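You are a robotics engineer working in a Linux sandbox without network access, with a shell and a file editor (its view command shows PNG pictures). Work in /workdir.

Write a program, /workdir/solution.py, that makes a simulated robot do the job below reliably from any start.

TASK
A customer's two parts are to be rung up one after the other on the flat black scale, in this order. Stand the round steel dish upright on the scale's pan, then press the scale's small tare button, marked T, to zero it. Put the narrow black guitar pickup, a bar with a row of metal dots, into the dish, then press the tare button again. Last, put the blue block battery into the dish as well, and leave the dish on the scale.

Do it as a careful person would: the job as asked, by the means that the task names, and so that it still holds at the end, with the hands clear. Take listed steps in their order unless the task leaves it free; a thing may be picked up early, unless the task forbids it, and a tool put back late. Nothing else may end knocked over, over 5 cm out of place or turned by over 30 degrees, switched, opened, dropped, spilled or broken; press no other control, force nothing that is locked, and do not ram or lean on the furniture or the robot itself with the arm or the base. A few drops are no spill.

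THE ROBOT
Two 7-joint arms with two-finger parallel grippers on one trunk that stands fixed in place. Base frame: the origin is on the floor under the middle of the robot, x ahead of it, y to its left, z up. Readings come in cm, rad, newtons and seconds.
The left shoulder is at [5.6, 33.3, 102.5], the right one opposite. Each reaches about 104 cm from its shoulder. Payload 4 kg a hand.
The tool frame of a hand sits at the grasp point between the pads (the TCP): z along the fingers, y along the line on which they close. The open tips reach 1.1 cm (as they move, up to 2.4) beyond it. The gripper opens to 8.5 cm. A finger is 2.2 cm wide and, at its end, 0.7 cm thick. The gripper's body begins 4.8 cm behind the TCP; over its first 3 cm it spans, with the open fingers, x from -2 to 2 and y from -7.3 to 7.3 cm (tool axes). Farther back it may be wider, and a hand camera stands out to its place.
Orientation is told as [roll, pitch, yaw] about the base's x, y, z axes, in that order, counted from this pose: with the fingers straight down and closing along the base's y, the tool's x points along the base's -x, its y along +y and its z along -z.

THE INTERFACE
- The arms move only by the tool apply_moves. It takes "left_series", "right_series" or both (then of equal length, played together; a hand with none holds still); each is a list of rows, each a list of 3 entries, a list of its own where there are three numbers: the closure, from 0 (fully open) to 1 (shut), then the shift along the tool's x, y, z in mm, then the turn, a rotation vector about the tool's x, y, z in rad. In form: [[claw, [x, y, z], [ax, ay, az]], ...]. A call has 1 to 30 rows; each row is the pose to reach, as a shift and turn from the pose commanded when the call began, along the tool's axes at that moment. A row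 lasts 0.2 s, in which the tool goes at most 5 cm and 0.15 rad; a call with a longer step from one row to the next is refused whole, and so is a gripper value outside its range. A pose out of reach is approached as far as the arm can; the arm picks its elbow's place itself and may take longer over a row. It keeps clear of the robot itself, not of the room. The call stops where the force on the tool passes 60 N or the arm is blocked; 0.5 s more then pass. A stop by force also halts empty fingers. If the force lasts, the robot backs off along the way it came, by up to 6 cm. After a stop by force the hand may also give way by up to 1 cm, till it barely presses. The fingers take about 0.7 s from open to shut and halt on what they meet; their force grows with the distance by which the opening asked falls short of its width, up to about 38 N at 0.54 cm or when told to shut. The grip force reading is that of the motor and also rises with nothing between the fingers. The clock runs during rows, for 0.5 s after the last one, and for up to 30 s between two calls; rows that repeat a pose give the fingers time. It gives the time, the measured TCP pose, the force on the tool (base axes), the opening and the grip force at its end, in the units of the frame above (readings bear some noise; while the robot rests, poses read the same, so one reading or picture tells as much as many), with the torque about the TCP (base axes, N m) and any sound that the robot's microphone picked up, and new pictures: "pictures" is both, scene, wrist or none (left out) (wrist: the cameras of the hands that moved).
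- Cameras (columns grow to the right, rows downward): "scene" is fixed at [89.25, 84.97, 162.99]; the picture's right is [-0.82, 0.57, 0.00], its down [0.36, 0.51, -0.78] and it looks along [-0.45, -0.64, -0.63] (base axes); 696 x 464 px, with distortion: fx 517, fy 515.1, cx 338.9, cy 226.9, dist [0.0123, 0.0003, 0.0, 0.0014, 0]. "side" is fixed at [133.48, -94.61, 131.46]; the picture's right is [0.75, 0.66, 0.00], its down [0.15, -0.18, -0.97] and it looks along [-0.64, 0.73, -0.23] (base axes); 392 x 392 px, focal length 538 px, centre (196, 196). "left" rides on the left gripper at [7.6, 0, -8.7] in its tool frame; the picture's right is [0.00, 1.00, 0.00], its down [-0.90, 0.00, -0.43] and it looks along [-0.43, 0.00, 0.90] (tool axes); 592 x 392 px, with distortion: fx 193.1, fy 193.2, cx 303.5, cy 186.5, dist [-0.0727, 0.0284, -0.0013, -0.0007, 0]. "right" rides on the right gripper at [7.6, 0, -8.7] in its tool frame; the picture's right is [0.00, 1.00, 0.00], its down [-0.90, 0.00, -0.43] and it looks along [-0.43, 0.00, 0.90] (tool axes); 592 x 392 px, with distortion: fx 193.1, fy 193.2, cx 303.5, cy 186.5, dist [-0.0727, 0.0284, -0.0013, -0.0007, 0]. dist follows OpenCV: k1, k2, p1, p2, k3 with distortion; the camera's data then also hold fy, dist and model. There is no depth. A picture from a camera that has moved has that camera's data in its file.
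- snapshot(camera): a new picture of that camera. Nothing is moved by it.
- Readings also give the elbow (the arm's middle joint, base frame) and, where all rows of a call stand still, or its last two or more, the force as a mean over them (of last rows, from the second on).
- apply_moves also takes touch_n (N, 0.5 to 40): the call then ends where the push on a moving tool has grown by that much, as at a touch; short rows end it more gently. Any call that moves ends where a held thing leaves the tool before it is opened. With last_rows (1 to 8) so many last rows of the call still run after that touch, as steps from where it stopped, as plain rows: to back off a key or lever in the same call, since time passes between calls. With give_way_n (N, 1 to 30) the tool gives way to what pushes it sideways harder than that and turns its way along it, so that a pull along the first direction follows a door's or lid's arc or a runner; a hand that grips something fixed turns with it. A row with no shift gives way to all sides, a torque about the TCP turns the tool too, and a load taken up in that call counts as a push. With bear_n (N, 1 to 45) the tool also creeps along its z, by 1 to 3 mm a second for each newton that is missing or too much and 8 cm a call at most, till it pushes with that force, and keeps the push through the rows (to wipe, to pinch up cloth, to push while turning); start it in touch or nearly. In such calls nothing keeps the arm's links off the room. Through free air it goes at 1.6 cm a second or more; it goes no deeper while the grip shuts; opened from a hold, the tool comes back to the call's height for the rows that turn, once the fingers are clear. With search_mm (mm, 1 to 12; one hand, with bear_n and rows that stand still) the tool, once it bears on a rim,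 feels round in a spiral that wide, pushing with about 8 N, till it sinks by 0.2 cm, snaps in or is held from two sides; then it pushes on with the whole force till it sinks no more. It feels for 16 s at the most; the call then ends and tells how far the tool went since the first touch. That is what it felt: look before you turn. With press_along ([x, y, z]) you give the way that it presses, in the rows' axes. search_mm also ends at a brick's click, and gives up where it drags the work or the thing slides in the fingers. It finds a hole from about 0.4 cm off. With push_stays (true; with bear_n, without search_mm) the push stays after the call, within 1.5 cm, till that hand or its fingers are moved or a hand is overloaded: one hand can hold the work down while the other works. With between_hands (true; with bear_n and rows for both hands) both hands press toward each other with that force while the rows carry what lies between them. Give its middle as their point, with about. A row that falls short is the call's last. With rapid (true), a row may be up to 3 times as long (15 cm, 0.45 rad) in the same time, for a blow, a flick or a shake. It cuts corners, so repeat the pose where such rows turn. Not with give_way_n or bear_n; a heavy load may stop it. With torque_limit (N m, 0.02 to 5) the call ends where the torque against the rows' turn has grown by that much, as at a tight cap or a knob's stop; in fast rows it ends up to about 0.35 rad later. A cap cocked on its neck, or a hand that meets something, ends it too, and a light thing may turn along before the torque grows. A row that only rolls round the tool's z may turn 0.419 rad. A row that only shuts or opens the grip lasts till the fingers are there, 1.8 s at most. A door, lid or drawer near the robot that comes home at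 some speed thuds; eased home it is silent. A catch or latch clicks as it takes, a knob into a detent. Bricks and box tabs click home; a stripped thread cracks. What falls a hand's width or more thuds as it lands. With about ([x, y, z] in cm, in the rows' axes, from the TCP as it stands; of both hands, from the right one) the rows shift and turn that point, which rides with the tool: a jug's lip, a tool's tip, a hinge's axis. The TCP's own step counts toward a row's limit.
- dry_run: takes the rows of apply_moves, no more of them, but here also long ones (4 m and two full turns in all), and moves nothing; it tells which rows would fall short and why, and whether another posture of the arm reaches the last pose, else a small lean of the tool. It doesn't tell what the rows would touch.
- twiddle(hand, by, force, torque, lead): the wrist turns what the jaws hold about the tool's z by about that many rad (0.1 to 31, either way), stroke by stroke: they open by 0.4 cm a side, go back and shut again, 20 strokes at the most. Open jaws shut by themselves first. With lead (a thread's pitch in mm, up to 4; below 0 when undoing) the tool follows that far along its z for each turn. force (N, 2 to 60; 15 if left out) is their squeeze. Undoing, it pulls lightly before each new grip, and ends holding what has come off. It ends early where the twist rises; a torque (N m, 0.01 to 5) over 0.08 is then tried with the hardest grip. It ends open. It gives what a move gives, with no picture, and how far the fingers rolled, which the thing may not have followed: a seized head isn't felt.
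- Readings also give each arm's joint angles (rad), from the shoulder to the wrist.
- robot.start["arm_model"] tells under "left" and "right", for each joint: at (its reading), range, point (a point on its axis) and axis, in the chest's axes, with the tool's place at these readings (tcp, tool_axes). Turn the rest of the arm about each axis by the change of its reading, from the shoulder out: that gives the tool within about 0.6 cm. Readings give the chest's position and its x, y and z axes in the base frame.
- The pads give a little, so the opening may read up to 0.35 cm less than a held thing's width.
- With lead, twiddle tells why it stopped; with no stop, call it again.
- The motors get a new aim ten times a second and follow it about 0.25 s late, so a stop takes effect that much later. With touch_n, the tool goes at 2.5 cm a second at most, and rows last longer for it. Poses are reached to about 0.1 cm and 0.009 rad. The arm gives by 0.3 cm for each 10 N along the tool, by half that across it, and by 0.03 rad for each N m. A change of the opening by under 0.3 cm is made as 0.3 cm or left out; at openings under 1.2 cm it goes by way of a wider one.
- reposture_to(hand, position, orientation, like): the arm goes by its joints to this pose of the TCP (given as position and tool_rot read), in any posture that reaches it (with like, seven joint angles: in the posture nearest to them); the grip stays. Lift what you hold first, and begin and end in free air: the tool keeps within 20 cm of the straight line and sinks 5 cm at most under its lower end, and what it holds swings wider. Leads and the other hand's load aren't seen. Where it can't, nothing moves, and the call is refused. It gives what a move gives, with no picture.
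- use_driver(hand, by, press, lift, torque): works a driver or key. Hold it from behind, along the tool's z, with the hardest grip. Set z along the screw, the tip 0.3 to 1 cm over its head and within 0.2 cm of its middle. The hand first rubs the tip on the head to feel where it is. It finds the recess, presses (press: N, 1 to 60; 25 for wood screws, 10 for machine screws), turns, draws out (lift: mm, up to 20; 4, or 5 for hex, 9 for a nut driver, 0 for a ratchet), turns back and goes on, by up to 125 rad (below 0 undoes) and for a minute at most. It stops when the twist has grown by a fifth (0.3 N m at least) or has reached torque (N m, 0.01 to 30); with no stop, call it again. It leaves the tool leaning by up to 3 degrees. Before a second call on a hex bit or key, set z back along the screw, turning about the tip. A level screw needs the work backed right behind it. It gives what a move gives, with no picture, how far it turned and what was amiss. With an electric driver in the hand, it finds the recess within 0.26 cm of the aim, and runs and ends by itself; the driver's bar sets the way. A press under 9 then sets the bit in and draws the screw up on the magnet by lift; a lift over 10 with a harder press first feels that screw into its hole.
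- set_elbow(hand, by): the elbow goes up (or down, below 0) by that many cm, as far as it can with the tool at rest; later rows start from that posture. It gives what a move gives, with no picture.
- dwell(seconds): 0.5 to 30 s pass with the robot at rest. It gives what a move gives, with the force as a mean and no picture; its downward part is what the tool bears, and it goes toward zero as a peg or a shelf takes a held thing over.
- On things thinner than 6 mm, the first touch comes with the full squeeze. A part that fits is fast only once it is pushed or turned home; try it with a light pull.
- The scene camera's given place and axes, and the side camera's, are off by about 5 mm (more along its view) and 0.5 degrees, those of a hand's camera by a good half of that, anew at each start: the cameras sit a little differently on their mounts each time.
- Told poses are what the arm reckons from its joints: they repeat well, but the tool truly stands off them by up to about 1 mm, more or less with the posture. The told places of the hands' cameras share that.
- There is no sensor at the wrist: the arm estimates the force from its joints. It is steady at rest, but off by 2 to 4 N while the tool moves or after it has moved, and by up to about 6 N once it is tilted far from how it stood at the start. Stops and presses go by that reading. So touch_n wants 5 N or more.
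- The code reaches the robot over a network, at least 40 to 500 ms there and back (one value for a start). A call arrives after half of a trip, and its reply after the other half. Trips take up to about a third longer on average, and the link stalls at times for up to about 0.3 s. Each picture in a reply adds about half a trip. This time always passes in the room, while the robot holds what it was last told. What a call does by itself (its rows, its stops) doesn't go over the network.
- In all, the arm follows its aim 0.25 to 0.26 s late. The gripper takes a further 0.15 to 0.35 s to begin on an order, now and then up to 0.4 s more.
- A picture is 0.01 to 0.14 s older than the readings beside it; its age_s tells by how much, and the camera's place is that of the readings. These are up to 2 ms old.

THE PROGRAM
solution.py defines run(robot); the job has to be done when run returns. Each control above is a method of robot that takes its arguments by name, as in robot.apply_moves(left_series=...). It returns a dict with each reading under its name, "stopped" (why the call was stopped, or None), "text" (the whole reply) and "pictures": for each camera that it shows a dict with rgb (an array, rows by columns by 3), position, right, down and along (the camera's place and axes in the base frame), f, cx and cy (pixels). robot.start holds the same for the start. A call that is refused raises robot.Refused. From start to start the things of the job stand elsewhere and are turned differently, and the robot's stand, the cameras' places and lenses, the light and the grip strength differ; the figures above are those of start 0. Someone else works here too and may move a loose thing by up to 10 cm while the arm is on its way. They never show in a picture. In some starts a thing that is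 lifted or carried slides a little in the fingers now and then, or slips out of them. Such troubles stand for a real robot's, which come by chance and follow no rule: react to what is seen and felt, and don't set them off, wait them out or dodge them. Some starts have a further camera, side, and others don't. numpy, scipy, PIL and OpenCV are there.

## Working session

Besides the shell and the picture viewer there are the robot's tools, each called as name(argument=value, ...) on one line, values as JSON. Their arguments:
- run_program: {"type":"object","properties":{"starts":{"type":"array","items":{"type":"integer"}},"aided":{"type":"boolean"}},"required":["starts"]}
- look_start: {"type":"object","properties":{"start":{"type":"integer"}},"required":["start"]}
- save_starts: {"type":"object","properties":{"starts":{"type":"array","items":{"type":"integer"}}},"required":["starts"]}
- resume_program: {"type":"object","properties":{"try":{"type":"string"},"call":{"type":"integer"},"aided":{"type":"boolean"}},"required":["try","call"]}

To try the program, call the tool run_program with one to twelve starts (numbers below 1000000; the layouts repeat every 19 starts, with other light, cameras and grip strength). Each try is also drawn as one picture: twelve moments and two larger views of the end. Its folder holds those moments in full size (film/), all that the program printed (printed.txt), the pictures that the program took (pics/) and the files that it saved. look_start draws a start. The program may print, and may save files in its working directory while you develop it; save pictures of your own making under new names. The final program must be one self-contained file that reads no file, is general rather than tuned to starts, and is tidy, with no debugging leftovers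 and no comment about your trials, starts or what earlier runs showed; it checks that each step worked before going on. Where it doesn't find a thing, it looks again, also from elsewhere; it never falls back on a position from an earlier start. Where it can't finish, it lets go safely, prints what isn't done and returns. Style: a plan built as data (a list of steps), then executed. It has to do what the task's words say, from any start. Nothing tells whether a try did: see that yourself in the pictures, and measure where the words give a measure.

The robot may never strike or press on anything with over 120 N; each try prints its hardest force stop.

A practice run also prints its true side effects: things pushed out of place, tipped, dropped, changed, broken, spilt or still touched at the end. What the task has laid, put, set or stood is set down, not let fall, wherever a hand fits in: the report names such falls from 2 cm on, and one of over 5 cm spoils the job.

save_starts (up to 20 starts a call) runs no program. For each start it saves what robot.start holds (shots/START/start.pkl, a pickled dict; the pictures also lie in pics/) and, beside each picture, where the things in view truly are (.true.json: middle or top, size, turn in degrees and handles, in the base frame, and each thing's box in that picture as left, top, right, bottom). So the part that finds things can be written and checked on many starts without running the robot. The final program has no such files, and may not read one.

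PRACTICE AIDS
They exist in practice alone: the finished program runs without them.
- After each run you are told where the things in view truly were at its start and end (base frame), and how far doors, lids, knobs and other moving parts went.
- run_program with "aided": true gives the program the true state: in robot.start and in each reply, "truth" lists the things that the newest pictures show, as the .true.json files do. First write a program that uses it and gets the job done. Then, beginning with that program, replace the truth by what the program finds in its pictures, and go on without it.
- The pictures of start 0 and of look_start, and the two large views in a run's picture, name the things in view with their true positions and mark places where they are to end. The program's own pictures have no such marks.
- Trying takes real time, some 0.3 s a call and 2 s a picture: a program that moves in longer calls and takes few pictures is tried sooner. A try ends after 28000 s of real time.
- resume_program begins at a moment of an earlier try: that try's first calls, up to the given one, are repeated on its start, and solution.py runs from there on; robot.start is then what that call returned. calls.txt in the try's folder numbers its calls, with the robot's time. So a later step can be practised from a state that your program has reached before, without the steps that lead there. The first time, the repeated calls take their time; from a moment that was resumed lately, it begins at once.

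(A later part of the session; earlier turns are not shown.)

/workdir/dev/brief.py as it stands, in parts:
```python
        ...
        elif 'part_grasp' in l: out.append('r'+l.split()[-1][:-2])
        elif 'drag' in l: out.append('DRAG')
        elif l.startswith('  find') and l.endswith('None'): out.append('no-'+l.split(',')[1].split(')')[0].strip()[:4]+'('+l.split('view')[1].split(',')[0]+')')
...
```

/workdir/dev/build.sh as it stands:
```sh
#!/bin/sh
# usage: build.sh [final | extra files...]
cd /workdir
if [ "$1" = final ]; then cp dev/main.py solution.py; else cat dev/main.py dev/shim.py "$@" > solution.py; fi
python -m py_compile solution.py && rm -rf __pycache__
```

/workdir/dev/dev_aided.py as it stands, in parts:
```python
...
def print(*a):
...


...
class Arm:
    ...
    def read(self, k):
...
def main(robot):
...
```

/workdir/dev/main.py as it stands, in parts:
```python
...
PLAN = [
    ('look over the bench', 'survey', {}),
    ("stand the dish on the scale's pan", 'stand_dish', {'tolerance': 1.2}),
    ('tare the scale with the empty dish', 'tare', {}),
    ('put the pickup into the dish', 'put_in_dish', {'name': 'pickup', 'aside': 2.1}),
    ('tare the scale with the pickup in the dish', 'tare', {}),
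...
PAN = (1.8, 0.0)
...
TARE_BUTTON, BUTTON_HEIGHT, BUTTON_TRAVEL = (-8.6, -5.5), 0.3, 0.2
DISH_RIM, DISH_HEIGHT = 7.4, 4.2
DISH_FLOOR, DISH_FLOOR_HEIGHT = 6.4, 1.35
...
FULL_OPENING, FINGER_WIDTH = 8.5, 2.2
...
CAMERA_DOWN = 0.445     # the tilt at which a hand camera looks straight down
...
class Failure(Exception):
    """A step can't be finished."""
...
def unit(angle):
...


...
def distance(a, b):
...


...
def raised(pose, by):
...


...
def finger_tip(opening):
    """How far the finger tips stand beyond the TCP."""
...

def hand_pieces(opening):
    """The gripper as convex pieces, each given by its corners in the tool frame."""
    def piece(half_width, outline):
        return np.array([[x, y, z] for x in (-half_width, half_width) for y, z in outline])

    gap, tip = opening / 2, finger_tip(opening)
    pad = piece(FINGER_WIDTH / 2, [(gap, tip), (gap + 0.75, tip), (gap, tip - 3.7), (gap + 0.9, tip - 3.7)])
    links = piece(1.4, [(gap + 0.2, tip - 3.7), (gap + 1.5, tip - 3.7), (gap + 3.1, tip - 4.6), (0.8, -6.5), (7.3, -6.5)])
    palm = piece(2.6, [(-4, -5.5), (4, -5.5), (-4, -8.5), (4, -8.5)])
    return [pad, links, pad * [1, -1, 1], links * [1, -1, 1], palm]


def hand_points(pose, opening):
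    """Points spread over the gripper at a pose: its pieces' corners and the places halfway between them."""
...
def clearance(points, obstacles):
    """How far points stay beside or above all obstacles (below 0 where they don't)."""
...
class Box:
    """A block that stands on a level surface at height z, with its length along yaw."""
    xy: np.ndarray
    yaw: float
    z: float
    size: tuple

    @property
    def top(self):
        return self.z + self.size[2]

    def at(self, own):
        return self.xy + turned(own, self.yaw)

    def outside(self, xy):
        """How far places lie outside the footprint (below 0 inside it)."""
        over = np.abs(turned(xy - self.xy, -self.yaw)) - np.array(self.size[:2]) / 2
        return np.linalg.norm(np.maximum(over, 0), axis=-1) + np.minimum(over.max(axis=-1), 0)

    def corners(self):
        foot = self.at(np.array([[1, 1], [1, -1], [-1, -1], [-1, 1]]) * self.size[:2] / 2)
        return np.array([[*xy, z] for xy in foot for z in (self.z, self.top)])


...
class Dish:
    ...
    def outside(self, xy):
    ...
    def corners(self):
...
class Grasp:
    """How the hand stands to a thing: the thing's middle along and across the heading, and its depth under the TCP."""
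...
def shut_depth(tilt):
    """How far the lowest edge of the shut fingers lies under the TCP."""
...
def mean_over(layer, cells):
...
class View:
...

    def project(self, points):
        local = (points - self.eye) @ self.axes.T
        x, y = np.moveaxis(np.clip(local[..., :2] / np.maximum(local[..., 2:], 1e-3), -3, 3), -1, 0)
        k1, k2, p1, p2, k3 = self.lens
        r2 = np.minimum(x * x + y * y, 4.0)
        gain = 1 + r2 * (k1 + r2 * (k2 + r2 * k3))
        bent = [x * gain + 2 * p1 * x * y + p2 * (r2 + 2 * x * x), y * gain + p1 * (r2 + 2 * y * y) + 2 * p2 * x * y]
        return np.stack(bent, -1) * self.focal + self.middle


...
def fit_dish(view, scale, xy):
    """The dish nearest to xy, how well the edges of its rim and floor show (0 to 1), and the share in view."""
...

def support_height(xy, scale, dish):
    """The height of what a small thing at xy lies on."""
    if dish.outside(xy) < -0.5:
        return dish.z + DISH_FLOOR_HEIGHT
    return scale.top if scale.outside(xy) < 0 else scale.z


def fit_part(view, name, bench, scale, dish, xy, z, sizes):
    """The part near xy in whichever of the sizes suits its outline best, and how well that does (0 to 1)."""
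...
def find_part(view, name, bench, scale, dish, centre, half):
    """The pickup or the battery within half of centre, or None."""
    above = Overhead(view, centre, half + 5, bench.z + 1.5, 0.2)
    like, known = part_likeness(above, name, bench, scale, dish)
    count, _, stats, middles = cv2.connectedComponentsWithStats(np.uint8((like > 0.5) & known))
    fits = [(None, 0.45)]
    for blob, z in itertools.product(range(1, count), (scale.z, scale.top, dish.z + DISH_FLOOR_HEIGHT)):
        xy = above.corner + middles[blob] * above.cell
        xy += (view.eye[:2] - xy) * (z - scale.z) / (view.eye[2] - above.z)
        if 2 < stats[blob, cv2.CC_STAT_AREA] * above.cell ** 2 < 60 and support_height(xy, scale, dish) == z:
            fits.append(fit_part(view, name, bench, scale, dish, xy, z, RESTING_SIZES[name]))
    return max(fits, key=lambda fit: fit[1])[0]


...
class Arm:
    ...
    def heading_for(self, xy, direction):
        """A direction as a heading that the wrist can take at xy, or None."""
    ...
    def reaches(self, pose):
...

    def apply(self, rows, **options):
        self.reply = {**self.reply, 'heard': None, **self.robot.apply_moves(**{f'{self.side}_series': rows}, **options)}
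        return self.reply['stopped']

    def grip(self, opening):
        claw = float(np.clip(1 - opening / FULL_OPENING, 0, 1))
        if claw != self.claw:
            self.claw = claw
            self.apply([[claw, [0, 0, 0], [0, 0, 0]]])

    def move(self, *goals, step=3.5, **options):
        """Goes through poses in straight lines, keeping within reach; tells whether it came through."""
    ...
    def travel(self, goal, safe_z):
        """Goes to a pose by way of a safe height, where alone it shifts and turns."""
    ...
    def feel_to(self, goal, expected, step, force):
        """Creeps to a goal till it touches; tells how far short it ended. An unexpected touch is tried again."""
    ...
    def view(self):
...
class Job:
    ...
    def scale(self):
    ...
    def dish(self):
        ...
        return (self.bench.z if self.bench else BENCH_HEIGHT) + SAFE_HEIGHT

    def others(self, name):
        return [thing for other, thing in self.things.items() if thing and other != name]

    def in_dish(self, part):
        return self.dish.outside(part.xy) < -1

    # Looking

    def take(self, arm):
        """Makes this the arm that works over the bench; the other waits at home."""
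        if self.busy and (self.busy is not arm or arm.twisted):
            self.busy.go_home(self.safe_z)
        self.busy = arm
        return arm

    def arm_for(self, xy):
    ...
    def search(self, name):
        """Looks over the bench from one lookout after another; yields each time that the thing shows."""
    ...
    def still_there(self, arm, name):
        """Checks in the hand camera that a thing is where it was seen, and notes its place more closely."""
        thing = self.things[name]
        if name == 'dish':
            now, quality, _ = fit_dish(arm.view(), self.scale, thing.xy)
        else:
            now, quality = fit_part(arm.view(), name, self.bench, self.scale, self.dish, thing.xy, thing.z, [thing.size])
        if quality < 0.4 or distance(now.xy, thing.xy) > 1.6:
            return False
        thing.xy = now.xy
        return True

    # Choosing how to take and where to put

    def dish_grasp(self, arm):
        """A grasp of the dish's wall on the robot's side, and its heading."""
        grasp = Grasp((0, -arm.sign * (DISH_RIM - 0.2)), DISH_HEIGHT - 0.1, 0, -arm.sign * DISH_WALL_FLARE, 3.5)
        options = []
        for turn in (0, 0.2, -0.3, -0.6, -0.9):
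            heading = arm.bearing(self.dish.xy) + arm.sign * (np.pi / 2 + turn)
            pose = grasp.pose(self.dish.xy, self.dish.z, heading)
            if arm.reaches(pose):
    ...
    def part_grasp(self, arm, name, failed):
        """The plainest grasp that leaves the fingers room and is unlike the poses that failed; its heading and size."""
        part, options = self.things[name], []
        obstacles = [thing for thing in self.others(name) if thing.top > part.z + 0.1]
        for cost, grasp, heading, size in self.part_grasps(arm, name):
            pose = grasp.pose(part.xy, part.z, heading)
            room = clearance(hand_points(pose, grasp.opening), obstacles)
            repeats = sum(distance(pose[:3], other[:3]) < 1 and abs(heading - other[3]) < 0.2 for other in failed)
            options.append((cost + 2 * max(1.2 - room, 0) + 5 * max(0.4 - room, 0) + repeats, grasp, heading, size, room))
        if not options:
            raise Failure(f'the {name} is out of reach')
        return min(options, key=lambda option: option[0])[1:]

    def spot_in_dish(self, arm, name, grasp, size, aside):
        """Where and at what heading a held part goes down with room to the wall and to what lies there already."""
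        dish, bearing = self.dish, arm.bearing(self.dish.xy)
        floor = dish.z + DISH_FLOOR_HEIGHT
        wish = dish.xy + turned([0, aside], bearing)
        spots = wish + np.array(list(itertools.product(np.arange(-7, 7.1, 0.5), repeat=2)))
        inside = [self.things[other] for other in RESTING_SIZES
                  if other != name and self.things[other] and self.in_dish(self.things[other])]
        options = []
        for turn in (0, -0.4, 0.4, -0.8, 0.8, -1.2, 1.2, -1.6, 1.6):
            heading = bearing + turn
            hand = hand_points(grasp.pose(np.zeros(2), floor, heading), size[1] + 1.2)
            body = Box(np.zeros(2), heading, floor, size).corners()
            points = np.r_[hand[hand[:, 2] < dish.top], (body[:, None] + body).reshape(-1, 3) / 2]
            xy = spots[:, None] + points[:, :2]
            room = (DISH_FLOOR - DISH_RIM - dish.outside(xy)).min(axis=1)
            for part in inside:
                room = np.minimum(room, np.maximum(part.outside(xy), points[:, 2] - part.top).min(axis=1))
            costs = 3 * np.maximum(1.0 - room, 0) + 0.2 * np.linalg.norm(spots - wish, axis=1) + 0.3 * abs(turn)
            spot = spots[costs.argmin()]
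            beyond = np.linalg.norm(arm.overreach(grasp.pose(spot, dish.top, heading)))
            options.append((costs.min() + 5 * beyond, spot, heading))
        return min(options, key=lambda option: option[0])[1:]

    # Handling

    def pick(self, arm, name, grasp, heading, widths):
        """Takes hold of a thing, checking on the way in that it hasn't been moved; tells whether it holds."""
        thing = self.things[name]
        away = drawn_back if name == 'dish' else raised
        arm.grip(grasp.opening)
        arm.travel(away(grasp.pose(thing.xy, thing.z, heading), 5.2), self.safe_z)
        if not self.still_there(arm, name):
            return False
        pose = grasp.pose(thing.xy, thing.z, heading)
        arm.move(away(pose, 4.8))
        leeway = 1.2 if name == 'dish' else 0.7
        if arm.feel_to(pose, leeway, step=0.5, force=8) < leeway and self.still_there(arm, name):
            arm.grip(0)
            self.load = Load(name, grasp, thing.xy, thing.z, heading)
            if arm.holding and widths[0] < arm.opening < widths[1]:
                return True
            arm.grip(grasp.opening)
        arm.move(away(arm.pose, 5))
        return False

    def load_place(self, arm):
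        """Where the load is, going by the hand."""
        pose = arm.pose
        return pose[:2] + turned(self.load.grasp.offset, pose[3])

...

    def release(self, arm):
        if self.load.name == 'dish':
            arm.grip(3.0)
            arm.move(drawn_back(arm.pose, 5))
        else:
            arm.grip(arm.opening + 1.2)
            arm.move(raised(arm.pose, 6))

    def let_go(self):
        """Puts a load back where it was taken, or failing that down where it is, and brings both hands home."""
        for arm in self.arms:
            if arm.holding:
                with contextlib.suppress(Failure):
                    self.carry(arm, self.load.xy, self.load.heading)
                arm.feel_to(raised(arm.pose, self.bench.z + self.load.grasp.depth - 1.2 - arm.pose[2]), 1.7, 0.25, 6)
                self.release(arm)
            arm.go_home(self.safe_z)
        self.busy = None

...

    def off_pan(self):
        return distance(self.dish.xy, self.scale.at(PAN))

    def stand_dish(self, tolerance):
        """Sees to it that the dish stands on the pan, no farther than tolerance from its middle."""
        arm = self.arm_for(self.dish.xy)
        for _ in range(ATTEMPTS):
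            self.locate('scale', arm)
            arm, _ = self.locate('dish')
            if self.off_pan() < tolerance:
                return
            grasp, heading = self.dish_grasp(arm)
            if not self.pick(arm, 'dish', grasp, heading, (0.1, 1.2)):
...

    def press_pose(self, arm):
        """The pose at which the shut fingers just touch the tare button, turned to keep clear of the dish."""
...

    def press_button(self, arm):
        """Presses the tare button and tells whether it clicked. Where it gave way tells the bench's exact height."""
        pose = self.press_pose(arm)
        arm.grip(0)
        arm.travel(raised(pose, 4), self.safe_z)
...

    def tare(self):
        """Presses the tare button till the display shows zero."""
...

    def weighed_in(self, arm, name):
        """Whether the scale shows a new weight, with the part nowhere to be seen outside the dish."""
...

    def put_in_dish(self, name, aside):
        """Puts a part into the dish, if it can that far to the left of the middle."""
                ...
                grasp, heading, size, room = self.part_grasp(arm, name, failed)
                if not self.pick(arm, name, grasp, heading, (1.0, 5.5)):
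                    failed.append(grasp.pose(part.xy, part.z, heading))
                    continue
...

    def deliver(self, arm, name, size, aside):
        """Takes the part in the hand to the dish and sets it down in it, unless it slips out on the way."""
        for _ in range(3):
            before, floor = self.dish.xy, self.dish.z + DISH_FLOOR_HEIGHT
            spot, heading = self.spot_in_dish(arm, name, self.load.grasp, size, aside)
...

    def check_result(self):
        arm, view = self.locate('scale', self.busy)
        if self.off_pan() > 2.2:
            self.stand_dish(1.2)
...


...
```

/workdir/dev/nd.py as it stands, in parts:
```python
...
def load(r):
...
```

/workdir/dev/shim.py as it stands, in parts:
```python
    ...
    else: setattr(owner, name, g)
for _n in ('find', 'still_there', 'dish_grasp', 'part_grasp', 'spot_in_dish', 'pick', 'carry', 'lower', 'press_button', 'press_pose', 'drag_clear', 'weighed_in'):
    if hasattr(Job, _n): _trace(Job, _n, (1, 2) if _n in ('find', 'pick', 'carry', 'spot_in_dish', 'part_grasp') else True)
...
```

View /workdir/view/a.png

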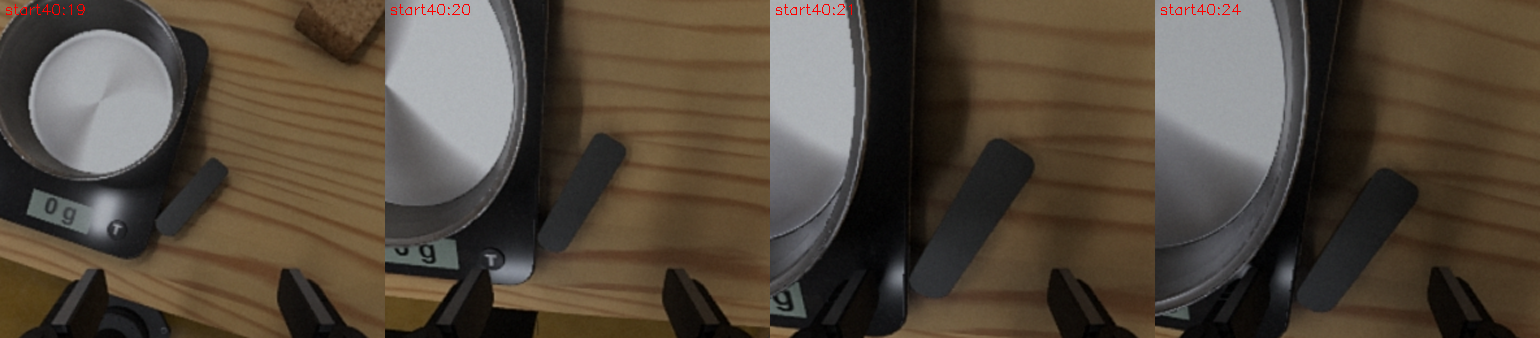

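```bash
cd /workdir; cp dev/main.py dev/main_v1.py; python - <<'EOF'
s=open('dev/main.py').read()
def rep(old,new):
    global s
    assert s.count(old)==1,(s.count(old),old); s=s.replace(old,new)

rep('''def support_height(xy, scale, dish):
    """The height of what a small thing at xy lies on."""
    if dish.outside(xy) < -0.5:
        return dish.z + DISH_FLOOR_HEIGHT
    return scale.top if scale.outside(xy) < 0 else scale.z
''','''def supports(xy, scale, dish):
    """The heights at which a small thing at xy may lie: on the surface there, or across the dish's rim."""
    gap = dish.outside(xy)
    surface = dish.floor if gap < -0.5 else scale.top if scale.outside(xy) < 0 else scale.z
    return [surface, dish.top] if -1.5 < gap < 0.7 else [surface]
''')
rep('''(scale.z, scale.top, dish.z + DISH_FLOOR_HEIGHT)):''','''(scale.z, scale.top, dish.floor, dish.top)):''')
rep('''and support_height(xy, scale, dish) == z:''','''and z in supports(xy, scale, dish):''')
rep('''    @property
    def top(self):
        return self.z + DISH_HEIGHT
''','''    @property
    def floor(self):
        return self.z + DISH_FLOOR_HEIGHT

    @property
    def top(self):
        return self.z + DISH_HEIGHT
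''')
rep('''        return self.dish.outside(part.xy) < -1
''','''        return self.dish.outside(part.xy) < -1 and part.z < self.dish.top - 1
''')
rep('''        floor = dish.z + DISH_FLOOR_HEIGHT
        wish''','''        wish''')
rep('''grasp.pose(np.zeros(2), floor, heading)''','''grasp.pose(np.zeros(2), dish.floor, heading)''')
rep('''Box(np.zeros(2), heading, floor, size)''','''Box(np.zeros(2), heading, dish.floor, size)''')
rep('''before, floor = self.dish.xy, self.dish.z + DISH_FLOOR_HEIGHT''','''before, floor = self.dish.xy, self.dish.floor''')

rep('''        """The plainest grasp that leaves the fingers room and is unlike the poses that failed; its heading and size."""
''','''        """The plainest grasp with room for the fingers, unlike the poses that failed; its heading, size and room."""
''')
rep('''            room = clearance(hand_points(pose, grasp.opening), obstacles)
            repeats = sum(distance(pose[:3], other[:3]) < 1 and abs(heading - other[3]) < 0.2 for other in failed)
            options.append((cost + 2 * max(1.2 - room, 0) + 5 * max(0.4 - room, 0) + repeats, grasp, heading, size, room))
''','''            room = clearance(np.r_[hand_points(pose, grasp.opening), hand_points(pose, size[1])], obstacles)
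            cost += 2 * max(1.2 - room, 0) + 5 * max(0.4 - room, 0)
            cost += sum(distance(pose[:3], other[:3]) < 1 and abs(heading - other[3]) < 0.2 for other in failed)
            options.append((cost, grasp, heading, size, room))
''')
old=s[s.index("    def press_pose(self, arm):"):s.index("    def press_button(self, arm):")]
rep(old,'')
rep('''    # Handling
''','''    def poke_pose(self, arm, xy, z, obstacles):
        """The pose at which the shut fingers just touch a point from above, turned to keep clear of obstacles."""
        options = []
        for turn, tilt in itertools.product(np.radians(np.arange(-180, 180, 30)), np.arange(0, 0.5, 0.08)):
            heading = arm.heading_for(xy, self.scale.yaw + turn)
            if heading is not None:
                pose = Grasp((finger_tip(0) * np.sin(tilt), 0), shut_depth(tilt), tilt, 0, 0).pose(xy, z, heading)
                if arm.reaches(pose):
                    room = clearance(hand_points(pose, 0), obstacles)
                    options.append((0.2 * abs(turn) + 5 * tilt + 2 * max(1.2 - room, 0), pose))
        if not options:
            raise Failure('the finger tips do not reach that far')
        return min(options, key=lambda option: option[0])[1]

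    # Handling

    def slide_clear(self, arm, name):
        """Rests the shut fingers on a part that they can't get around, and slides it to where there is more room."""
        part, obstacles = self.things[name], self.others(name)

        def room(shift):
            outline = part.corners()[:, :2] + shift
            return min(-self.bench.outside(outline).max(), *[thing.outside(outline).min() for thing in obstacles])

        shift = max(4 * unit(np.radians(np.arange(0, 360, 30))).T, key=room)
        pose = self.poke_pose(arm, part.xy, part.top, [thing for thing in obstacles if thing.top > part.top + 0.5])
        arm.grip(0)
        arm.travel(raised(pose, 4), self.safe_z)
        arm.feel_to(raised(pose, -1), 1.7, step=0.25, force=5)
        arm.move(arm.pose + np.r_[shift, 0, 0, 0, 0], step=0.4, bear_n=5)
        arm.move(raised(arm.pose, 4))
''')
rep('''        pose = self.press_pose(arm)
''','''        pose = self.poke_pose(arm, self.scale.at(TARE_BUTTON), self.scale.top + BUTTON_HEIGHT, self.others('scale'))
''')
rep('''                if not self.pick(arm, name, grasp, heading, (1.0, 5.5)):
''','''                if room < 0.15 or len(failed) >= 3:
                    self.slide_clear(arm, name)
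                    failed.clear()
                    continue
                if not self.pick(arm, name, grasp, heading, (1.0, 5.5)):
''')
open('dev/main.py','w').write(s)
EOF
sed -i "s/'press_pose', 'drag_clear'/'poke_pose', 'slide_clear'/" dev/shim.py; sed -i "s/elif 'drag' in l/elif 'slide_clear' in l/" dev/brief.py
cat > dev/from_pickup.py <<'EOF'

PLAN[:] = [PLAN[0]] + PLAN[3:]
EOF
cat > dev/from_battery.py <<'EOF'

PLAN[:] = [PLAN[0]] + PLAN[5:]
EOF
sh dev/build.sh dev/from_pickup.py; grep -n "snapshot" runs/015_start40/calls.txt | sed -n 18,21p | cut -c1-120;  grep -n "snapshot" runs/015_start32/calls.txt | sed -n 38,40p | cut -c1-120
```

```text
62:62 108.9 s snapshot
69:69 119.1 s snapshot
71:71 121.1 s snapshot
73:73 123.8 s snapshot
132:132 226.9 s snapshot
139:139 238.3 s snapshot
142:142 243.5 s snapshot
```

resume_program(try="runs/015_start40", call=69, aided=true)

```text
start 40: the program ran to its end; ended at 219 s after 62 calls; force stops 0; side effects: none; picture: runs/018_start40/film.png
truly, at the start (base frame, cm): steel parts dish middle [54.8, 25.8, 92.2], turned 8.0 degrees; kitchen scale pan top [64.8, -5.0, 91.9], turned -90.0 degrees; kitchen scale tare button middle [54.4, -10.5, 92.0], slid to -0.0 (shut 0.0, open 0.2); spare guitar pickup middle [60.6, -19.6, 90.9], turned 45.0 degrees; block battery middle [72.4, -40.9, 92.5], turned -39.0 degrees; kitchen scale middle [63.0, -5.0, 91.0], turned -90.0 degrees
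truly, at the end (base frame, cm): steel parts dish middle [64.7, -5.9, 94.0], turned -24.0 degrees; kitchen scale pan top [64.8, -5.0, 91.9], turned -90.0 degrees; kitchen scale tare button middle [54.4, -10.5, 92.0], slid to -0.0 (shut 0.0, open 0.2); spare guitar pickup middle [63.9, -4.2, 94.1], turned -155.0 degrees; block battery middle [65.5, -8.5, 95.7], turned 25.0 degrees; loose guitar neck middle [77.4, 46.5, 91.2], turned -89.0 degrees; kitchen scale middle [63.0, -5.0, 91.0], turned -90.0 degrees; sanding block middle [83.0, -25.0, 91.6], turned -18.0 degrees; white jig wire middle [84.9, 21.3, 92.0], turned to 12.0 degrees (shut -8.0, open 22.0); potentiometer wiring jig middle [86.5, 25.0, 91.6], turned -81.0 degrees
truly, parts that move: kitchen scale tare button slides from 0 (shut) to 2 (open) mm: -0 at the start, -0 to 1.6 on the way, -0 at the end; white jig wire turns from -8 (shut) to 22 (open) degrees: 12 at the start, 12 to 12 on the way, 12 at the end
Done: both parts are in the dish on the scale, which was tared before each.
```

```bash
cd /workdir; python dev/brief.py '018*'; awk '/part_grasp/{n++} n==1' runs/018_start40/dbg.txt | grep -v "fit_dish\|fit_part" | cut -c1-240 | head -16; sh dev/build.sh dev/from_battery.py
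```

```text
018_start40 | surve@119 no-scal(0) | put_i@122 r-0.2 f1.07 SHORT DRAG r1.1 f0.12 pick f1.26 no-pick(8) no-pick(8) t3.95 w+ | tare@168 no-pick(9) f1.04 click no-pick(10) t2.90 | put_i@184 r20.6 f0.11 pick f1.29 no-pick(15) t4.15 w+ | check@213 no-pick(16) no-pick(16) t4.15
  part_grasp (right, pickup) -> (Grasp([2.6 0. ] d2.65 t0.00 o9.3), 0.09, (8.20, 2.00, 1.60), -0.25)
  poke_pose (right, [ 59.26 -15.95], 91.60, (Dish([64.58 -6.15] z91.80 [0. 0.]), Box([ 72.59 -40.92] y143 z90.00 (2.6, 1.8, 4.6)))) -> [ 59.26 -15.95  94.     0.54   0.     0.  ]
    right 1 [ 53.29 -17.89 102.97   0.31   0.45   0.  ] w 0.0 F [-0.1, -1.1, -1.4]   
    right 20 [ 59.27 -15.98  94.07   0.54  -0.     0.  ] w 0.0 F [1.7, -1.2, -0.7] STOP stopped in row 19 (right hand): the force on the tool changed by as much as 
  feel_to (right) -> 1.07
    SHORT right [ 59.36 -19.73  98.04   0.54   0.01   0.  ] [-0.06 -0.26 -0.43 -0.   -0.01 -0.  ]
  slide_clear (right, pickup) -> None
    right 1 [ 53.52 -17.77 102.97   0.32   0.45   0.  ] w 8.53 F [1.7, 1.1, -2.2]   
view3 right [ 53.52 -17.77 102.97   0.32   0.45   0.  ] 8.53 [('ts dish', [64.7, -5.9, 94.0], -24.0, 0), ('ale pan', [64.8, -5.0, 91.9], -90.0, None), (' pickup', [59.3, -19.6, 90.9], 157.0, 180), ('battery', [72.4, -40.9, 92.5], -39.0, 0)]
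  find (view3, dish) -> Dish([64.51 -6.07] z91.80 [0. 0.])
  find (view3, scale) -> Box([63.06 -5.  ] y0 z90.00 (22.0, 17.0, 1.8))
  find (view3, dish) -> Dish([64.51 -6.07] z91.80 [0. 0.])
  find (view3, pickup) -> Box([ 59.27 -19.64] y156 z90.00 (8.2, 2.0, 1.6))
view4 right [ 53.46 -21.17 103.14   0.25   0.44  -0.  ] 8.53 [('ts dish', [64.7, -5.9, 94.0], -24.0, 0), ('ale pan', [64.8, -5.0, 91.9], -90.0, None), (' pickup', [59.3, -19.6, 90.9], 157.0, 180), ('battery', [72.4, -40.9, 92.5], -39.0, 0)]
  find (view4, dish) -> Dish([64.65 -6.14] z91.80 [0. 0.])
  find (view4, scale) -> Box([63.07 -5.14] y0 z90.00 (22.0, 17.0, 1.8))
```

resume_program(try="runs/015_start32", call=139, aided=true)

```text
start 32: the program ran to its end; ended at 282 s after 27 calls; force stops 0; side effects: spare guitar pickup was let fall 3 cm into its place; picture: runs/019_start32/film.png
truly, at the start (base frame, cm): steel parts dish middle [64.3, 44.9, 92.2], turned 5.0 degrees; kitchen scale pan top [69.8, 5.0, 91.9], turned -90.0 degrees; kitchen scale tare button middle [59.4, -0.5, 92.0], slid to -0.0 (shut 0.0, open 0.2); spare guitar pickup middle [75.8, -22.2, 90.9], turned -135.0 degrees; block battery middle [76.0, -8.2, 92.5], turned -139.0 degrees; kitchen scale middle [68.0, 5.0, 91.0], turned -90.0 degrees
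truly, at the end (base frame, cm): steel parts dish middle [70.0, 4.9, 94.0], turned -45.0 degrees; kitchen scale pan top [69.8, 5.0, 91.9], turned -90.0 degrees; kitchen scale tare button middle [59.4, -0.5, 92.0], slid to -0.0 (shut 0.0, open 0.2); spare guitar pickup middle [69.6, 3.7, 94.1], turned 176.0 degrees; block battery middle [70.5, 6.6, 94.2], turned 87.0 degrees; kitchen scale middle [68.0, 5.0, 91.0], turned -90.0 degrees
truly, parts that move: kitchen scale tare button slides from 0 (shut) to 2 (open) mm: -0 at the start, -0 to 1.5 on the way, -0 at the end; white jig wire turns from -8 (shut) to 22 (open) degrees: 12 at the start, 12 to 12 on the way, 12 at the end
Done: both parts are in the dish on the scale, which was tared before each.
```

```bash
cd /workdir; cat > dev/slips.py <<'EOF'
import re,glob,numpy as np
np.set_printoptions(precision=1,suppress=True)
for f in sorted(glob.glob('runs/*/dbg.txt')):
    t=open(f).read()
    if 'STAGE' in t: continue
    L=t.split('\n'); last=None; dish=None; name=None
    for i,l in enumerate(L):
        m=re.search(r'dish\) -> Dish\(\[ *([-\d.]+) +([-\d.]+)',l)
        if m: dish=np.array([float(m[1]),float(m[2])])
        m=re.search(r'^view\d+ \w+ \[(.*?)\]',l)
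        if m: last=np.array(m[1].split(),float)
        m=re.search(r'^  pick \(\w+, (\w+)',l)
        if m: name=m[1]; p0=last
        if 'left the tool' in l or 'left the' in l:
            p=np.array(re.search(r'\[(.*?)\]',l)[1].split(),float)
            print(f[5:-8],name,'from',p0[:3],'at',p[:3],'gone %.1f'%np.linalg.norm(p[:2]-p0[:2]),'to dish %.1f'%np.linalg.norm(p[:2]-dish))
EOF
python dev/slips.py
```

```text
Traceback (most recent call last):
  File "/workdir/dev/slips.py", line 16, in <module>
    print(f[5:-8],name,'from',p0[:3],'at',p[:3],'gone %.1f'%np.linalg.norm(p[:2]-p0[:2]),'to dish %.1f'%np.linalg.norm(p[:2]-dish))
                              ^^
NameError: name 'p0' is not defined. Did you mean: 'p'?
```

```bash
cd /workdir; sed -i "s#glob.glob('runs/\*/dbg.txt')#glob.glob('runs/009*/dbg.txt')+glob.glob('runs/0[1-9]*/dbg.txt')#" dev/slips.py; python dev/slips.py
```

```text
010_start13 pickup from [ 76.  -22.2  92.9] at [ 73.5 -11.5  98.3] gone 11.0 to dish 16.9
010_start16 pickup from [ 72.6 -38.3  92.8] at [ 69.7 -13.9 100.3] gone 24.5 to dish 13.9
011_start20 battery from [ 60.3 -46.3  93.8] at [ 67.8 -13.9 101.5] gone 33.3 to dish 13.8
011_start23 pickup from [ 63.2 -31.5  92.9] at [ 64.2 -25.6  96.4] gone 6.0 to dish 25.9
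011_start25 pickup from [ 76.3 -31.8  92.9] at [ 72.  -12.2 100.9] gone 20.0 to dish 12.1
011_start27 battery from [ 68.8 -23.4  93.8] at [ 69.5 -16.4  97.3] gone 7.1 to dish 21.3
017_start113 pickup from [ 66.9 -20.1  92.8] at [ 67.4 -10.5  99. ] gone 9.6 to dish 15.9
017_start113 battery from [ 54.9 -22.5  93.7] at [63.  -9.6 98.9] gone 15.2 to dish 16.2
017_start120 pickup from [ 76.4 -31.4  93. ] at [ 72.1 -14.3  99.6] gone 17.6 to dish 14.4
```

```bash
cd /workdir; awk 'length>120{print FILENAME":"FNR": "length": "$0}' dev/main.py; python -m pyflakes dev/main.py 2>&1 | head; python - <<'EOF'
import ast,re
src=open('/workdir/dev/main.py').read(); t=ast.parse(src)
names=[n.name for n in ast.walk(t) if isinstance(n,(ast.FunctionDef,ast.ClassDef))]+[x.id for n in t.body if isinstance(n,ast.Assign) for tg in n.targets for x in ast.walk(tg) if isinstance(x,ast.Name)]
print([n for n in set(names) if len(re.findall(r'\b'+n+r'\b',src))<2])
EOF
```

```text
dev/main.py:99: 122:     links = piece(1.4, [(gap + 0.2, tip - 3.7), (gap + 1.5, tip - 3.7), (gap + 3.1, tip - 4.6), (0.8, -6.5), (7.3, -6.5)])
dev/main.py:396: 122:     if mean_over(above.seen, gap < 0) < 0.85 or mean_over(above.grey, body) < 0.8 or mean_over(above.grey, around) > 0.35:
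dev/main.py:705: 124:         self.take(arm).travel(np.r_[xy - short * unit(bearing), self.safe_z + height, bearing, CAMERA_DOWN, 0], self.safe_z)
dev/main.py:742: 121:             now, quality = fit_part(arm.view(), name, self.bench, self.scale, self.dish, thing.xy, thing.z, [thing.size])
python3.13: No module named pyflakes
[]
```

```bash
cd /workdir; python - <<'EOF'
s=open('dev/main.py').read()
def rep(old,new):
    global s
    assert s.count(old)==1,(s.count(old),old); s=s.replace(old,new)
rep('''    links = piece(1.4, [(gap + 0.2, tip - 3.7), (gap + 1.5, tip - 3.7), (gap + 3.1, tip - 4.6), (0.8, -6.5), (7.3, -6.5)])
''','''    links = piece(1.4, [(gap + 0.2, heel), (gap + 1.5, heel), (gap + 3.1, heel - 0.9), (0.8, -6.5), (7.3, -6.5)])
''')
rep('''    pad = piece(FINGER_WIDTH / 2, [(gap, tip), (gap + 0.75, tip), (gap, tip - 3.7), (gap + 0.9, tip - 3.7)])
''','''    heel = tip - 3.7
    pad = piece(FINGER_WIDTH / 2, [(gap, tip), (gap + 0.75, tip), (gap, heel), (gap + 0.9, heel)])
''')
rep('''    if mean_over(above.seen, gap < 0) < 0.85 or mean_over(above.grey, body) < 0.8 or mean_over(above.grey, around) > 0.35:
        return None
''','''    in_view = mean_over(above.seen, gap < 0) > 0.85
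    if not (in_view and mean_over(above.grey, body) > 0.8 and mean_over(above.grey, around) < 0.35):
        return None
''')
rep('''        self.take(arm).travel(np.r_[xy - short * unit(bearing), self.safe_z + height, bearing, CAMERA_DOWN, 0], self.safe_z)
''','''        pose = np.r_[xy - short * unit(bearing), self.safe_z + height, bearing, CAMERA_DOWN, 0]
        self.take(arm).travel(pose, self.safe_z)
''')
rep('''        thing = self.things[name]
        if name == 'dish':
            now, quality, _ = fit_dish(arm.view(), self.scale, thing.xy)
        else:
            now, quality = fit_part(arm.view(), name,''','''        thing, view = self.things[name], arm.view()
        if name == 'dish':
            now, quality, _ = fit_dish(view, self.scale, thing.xy)
        else:
            now, quality = fit_part(view, name,''')
rep('''    def check_result(self):
''','''    def check_result(self):
        """Looks once more at the dish, the parts and the display."""
''')
rep('''    def release(self, arm):
''','''    def release(self, arm):
        """Opens the fingers just enough and takes them away from the load."""
''')
rep('''    def grip(self, opening):
''','''    def grip(self, opening):
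        """Sets the fingers to an opening; at 0 they shut on whatever is between them."""
''')
rep('''    def apply(self, rows, **options):
''','''    def apply(self, rows, **options):
        """Plays rows on this arm; tells why the call was stopped, if it was."""
''')
rep('''    def project(self, points):
''','''    def project(self, points):
        """Where points in space appear in the picture."""
''')
# move slide_clear after let_go's neighbours: keep handling in the order of use
old=s[s.index("    def slide_clear(self, arm, name):"):s.index("    def pick(self, arm, name, grasp, heading, widths):")]
s=s.replace(old,'')
rep('''    def load_place(self, arm):
''',old+'''    def load_place(self, arm):
''')
old=s[s.index("    def press_button(self, arm):"):s.index("    def tare(self):")]
s=s.replace(old,'')
old2=s[s.index("    def deliver(self, arm, name, size, aside):"):s.index("    def check_result(self):")]
s=s.replace(old2,'')
rep('''    def let_go(self):
''',old2+old+'''    def let_go(self):
''')
old=s[s.index("    def weighed_in(self, arm, name):"):s.index("    def put_in_dish(self, name, aside):")]
s=s.replace(old,'')
rep('''    # Choosing how to take and where to put
''',old+'''    # Choosing how to take and where to put
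''')
old=s[s.index("    def off_pan(self):"):s.index("    def stand_dish(self, tolerance):")]
s=s.replace(old,'')
rep('''    # Looking
''','''    def off_pan(self):
        """How far the dish stands from the pan's middle."""
        return distance(self.dish.xy, self.scale.at(PAN))

    # Looking
''')
open('dev/main.py','w').write(s)
EOF
awk 'length>120{print FILENAME":"FNR": "length": "$0}' dev/main.py; sed -n '/# Handling/,$p' dev/main.py; sh dev/build.sh
```

```text
    # Handling

    def pick(self, arm, name, grasp, heading, widths):
        """Takes hold of a thing, checking on the way in that it hasn't been moved; tells whether it holds."""
        thing = self.things[name]
        away = drawn_back if name == 'dish' else raised
        arm.grip(grasp.opening)
        arm.travel(away(grasp.pose(thing.xy, thing.z, heading), 5.2), self.safe_z)
        if not self.still_there(arm, name):
            return False
        pose = grasp.pose(thing.xy, thing.z, heading)
        arm.move(away(pose, 4.8))
        leeway = 1.2 if name == 'dish' else 0.7
        if arm.feel_to(pose, leeway, step=0.5, force=8) < leeway and self.still_there(arm, name):
            arm.grip(0)
            self.load = Load(name, grasp, thing.xy, thing.z, heading)
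            if arm.holding and widths[0] < arm.opening < widths[1]:
                return True
            arm.grip(grasp.opening)
        arm.move(away(arm.pose, 5))
        return False

    def slide_clear(self, arm, name):
        """Rests the shut fingers on a part that they can't get around, and slides it to where there is more room."""
        part, obstacles = self.things[name], self.others(name)

        def room(shift):
            outline = part.corners()[:, :2] + shift
            return min(-self.bench.outside(outline).max(), *[thing.outside(outline).min() for thing in obstacles])

        shift = max(4 * unit(np.radians(np.arange(0, 360, 30))).T, key=room)
        pose = self.poke_pose(arm, part.xy, part.top, [thing for thing in obstacles if thing.top > part.top + 0.5])
        arm.grip(0)
        arm.travel(raised(pose, 4), self.safe_z)
        arm.feel_to(raised(pose, -1), 1.7, step=0.25, force=5)
        arm.move(arm.pose + np.r_[shift, 0, 0, 0, 0], step=0.4, bear_n=5)
        arm.move(raised(arm.pose, 4))

    def load_place(self, arm):
        """Where the load is, going by the hand."""
        pose = arm.pose
        return pose[:2] + turned(self.load.grasp.offset, pose[3])

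    def carry(self, arm, xy, heading):
        """Carries the load to over xy, only as high as what is under its way needs; tells whether it got there."""
        name, grasp = self.load.name, self.load.grasp
        radius, lowest, margin = (DISH_RIM + 2.5, 0.0, 3.0) if name == 'dish' else (6.5, 1.5, 2.0)
        start, end = np.r_[self.load_place(arm), arm.pose[3]], np.r_[xy, heading]
        path = np.linspace(start, end, 2 + int(max(distance(start[:2], xy) / 2.0, abs(heading - start[2]) / 0.12)))
        tops = [max([self.bench.z + lowest] + [thing.top for thing in self.others(name) if thing.outside(at) < radius])
                for at in path[:, :2]]
        runs = np.linalg.norm(path[:, None, :2] - path[:, :2], axis=2)
        heights = (np.array(tops) - runs).max(axis=1) + margin
        arrived = arm.move(*[grasp.pose(place[:2], z, place[2]) for place, z in zip(path, heights)], step=2.5)
        self.things[name].xy = self.load_place(arm)
        if arm.holding and not arrived:
            raise Failure(f'the {name} was held up on its way')
        return arm.holding

    def lower(self, arm, z):
        """Lowers the load onto a surface at height z; tells whether it did get that low (it may have slid)."""
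        pose = arm.pose
        goal = raised(pose, z + self.load.grasp.depth - 1.2 - pose[2])
        if arm.feel_to(goal, 1.7, step=0.25, force=6) < 3.7 or not arm.holding:
            return True
        arm.move(pose)
        return False

    def release(self, arm):
        """Opens the fingers just enough and takes them away from the load."""
        if self.load.name == 'dish':
            arm.grip(3.0)
            arm.move(drawn_back(arm.pose, 5))
        else:
            arm.grip(arm.opening + 1.2)
            arm.move(raised(arm.pose, 6))

    def deliver(self, arm, name, size, aside):
        """Takes the part in the hand to the dish and sets it down in it, unless it slips out on the way."""
        for _ in range(3):
            before, floor = self.dish.xy, self.dish.floor
            spot, heading = self.spot_in_dish(arm, name, self.load.grasp, size, aside)
            self.things[name] = Box(spot, heading, floor, size)
            if not self.carry(arm, spot, heading):
                return
            self.observe(arm.view(), ['dish'], before, 12)
            if distance(self.dish.xy, before) < 1.2 and self.lower(arm, floor):
                self.release(arm)
                return
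        raise Failure(f"the {name} can't be set down in the dish")

    def press_button(self, arm):
        """Presses the tare button and tells whether it clicked. Where it gave way tells the bench's exact height."""
        pose = self.poke_pose(arm, self.scale.at(TARE_BUTTON), self.scale.top + BUTTON_HEIGHT, self.others('scale'))
        arm.grip(0)
        arm.travel(raised(pose, 4), self.safe_z)
        arm.move(raised(pose, 1.2))
        arm.feel_to(raised(pose, -1.2), 1.7, step=0.15, force=6)
        clicked = 'click' in str(arm.reply['heard'])
        error = arm.pose[2] - (pose[2] - BUTTON_TRAVEL)
        arm.move(raised(pose, 4))
        if clicked and abs(error) < 1:
            for thing in [self.bench, *self.others(None)]:
                thing.z += error
        return clicked

    def let_go(self):
        """Puts a load back where it was taken, or failing that down where it is, and brings both hands home."""
        for arm in self.arms:
            if arm.holding:
                with contextlib.suppress(Failure):
                    self.carry(arm, self.load.xy, self.load.heading)
                arm.feel_to(raised(arm.pose, self.bench.z + self.load.grasp.depth - 1.2 - arm.pose[2]), 1.7, 0.25, 6)
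                self.release(arm)
            arm.go_home(self.safe_z)
        self.busy = None

    # The steps

    def survey(self):
        """Brings both hands home and finds the bench and the things on it."""
        for arm in self.arms:
            arm.untwist()
        views = [arm.view() for arm in self.arms]
        self.bench = find_bench(views, BENCH_HEIGHT)
        for name in self.things:
            for view in views[::-1] if name in RESTING_SIZES else views:
                if self.observe(view, [name], self.bench.xy, np.array(self.bench.size[:2]) / 2):
                    break
            else:
                self.locate(name)

    def stand_dish(self, tolerance):
        """Sees to it that the dish stands on the pan, no farther than tolerance from its middle."""
        arm = self.arm_for(self.dish.xy)
        for _ in range(ATTEMPTS):
            self.locate('scale', arm)
            arm, _ = self.locate('dish')
            if self.off_pan() < tolerance:
                return
            grasp, heading = self.dish_grasp(arm)
            if not self.pick(arm, 'dish', grasp, heading, (0.1, 1.2)):
                continue
            for _ in range(3):
                pan = self.scale.at(PAN)
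                heading = arm.bearing(pan) + arm.sign * np.pi / 2
                if not self.carry(arm, pan, heading):
                    break
                self.things['dish'] = Dish(pan, arm.pose[2] - grasp.depth, np.zeros(2))
                watcher = self.arms[arm is self.arms[0]]
                self.observe(watcher.view(), ['scale'], pan, 14)
                if distance(self.scale.at(PAN), pan) < 2 and self.lower(arm, self.scale.top):
                    self.release(arm)
                    break
            else:
                raise Failure("the dish can't be set down on the pan")
            self.things['dish'] = resting_dish(self.dish.xy, self.scale)
        raise Failure("the dish doesn't stay on the pan")

    def tare(self):
        """Presses the tare button till the display shows zero."""
        button = self.scale.at(TARE_BUTTON)
        arm = self.arms[0] if button[1] > 3 else self.arms[1]
        self.locate('scale', arm)
        if self.off_pan() > 2.2:
            self.stand_dish(1.2)
        for _ in range(3):
            clicked = self.press_button(arm)
            _, view = self.locate('scale', arm)
            if shows_zero(view, self.scale):
                return
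        if not clicked:
            raise Failure("the tare button doesn't take")
        print("The tare button clicked, but the display doesn't read as zero.")

    def put_in_dish(self, name, aside):
        """Puts a part into the dish, if it can that far to the left of the middle."""
        failed = []
        for _ in range(ATTEMPTS):
            arm, _ = self.locate(name)
            part = self.things[name]
            if not self.in_dish(part):
                grasp, heading, size, room = self.part_grasp(arm, name, failed)
                if room < 0.15 or len(failed) >= 3:
                    self.slide_clear(arm, name)
                    failed.clear()
                    continue
                if not self.pick(arm, name, grasp, heading, (1.0, 5.5)):
                    failed.append(grasp.pose(part.xy, part.z, heading))
                    continue
                self.deliver(arm, name, size, aside)
            if self.dish.outside(self.things[name].xy) < 4 and self.weighed_in(arm, name):
                return
        raise Failure(f"the {name} doesn't get into the dish")

    def check_result(self):
        """Looks once more at the dish, the parts and the display."""
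        arm, view = self.locate('scale', self.busy)
        if self.off_pan() > 2.2:
            self.stand_dish(1.2)
            arm, view = self.locate('scale', self.busy)
        for name in RESTING_SIZES:
            part = self.find(view, name, self.dish.xy, 18)
            if part and not self.in_dish(part):
                raise Failure(f"the {name} isn't in the dish")
        if shows_zero(view, self.scale):
            raise Failure("the display doesn't show the battery's weight")


def execute(job, label, method, arguments):
    """Does one step of the plan, beginning anew from home if it fails; tells whether it is done."""
    for _ in range(ROUNDS):
        try:
            getattr(job, method)(**arguments)
            return True
        except (Failure, job.refused) as trouble:
            print(f'Trying to {label}: {trouble}.')
            with contextlib.suppress(job.refused):
                job.let_go()
    return False


def run(robot):
    job = Job(robot)
    for index, step in enumerate(PLAN):
        if not execute(job, *step):
            for label, _, _ in PLAN[index:]:
                print(f'Not done: {label}.')
            return
    with contextlib.suppress(robot.Refused):
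        job.let_go()
    print('Done: both parts are in the dish on the scale, which was tared before each.')
```

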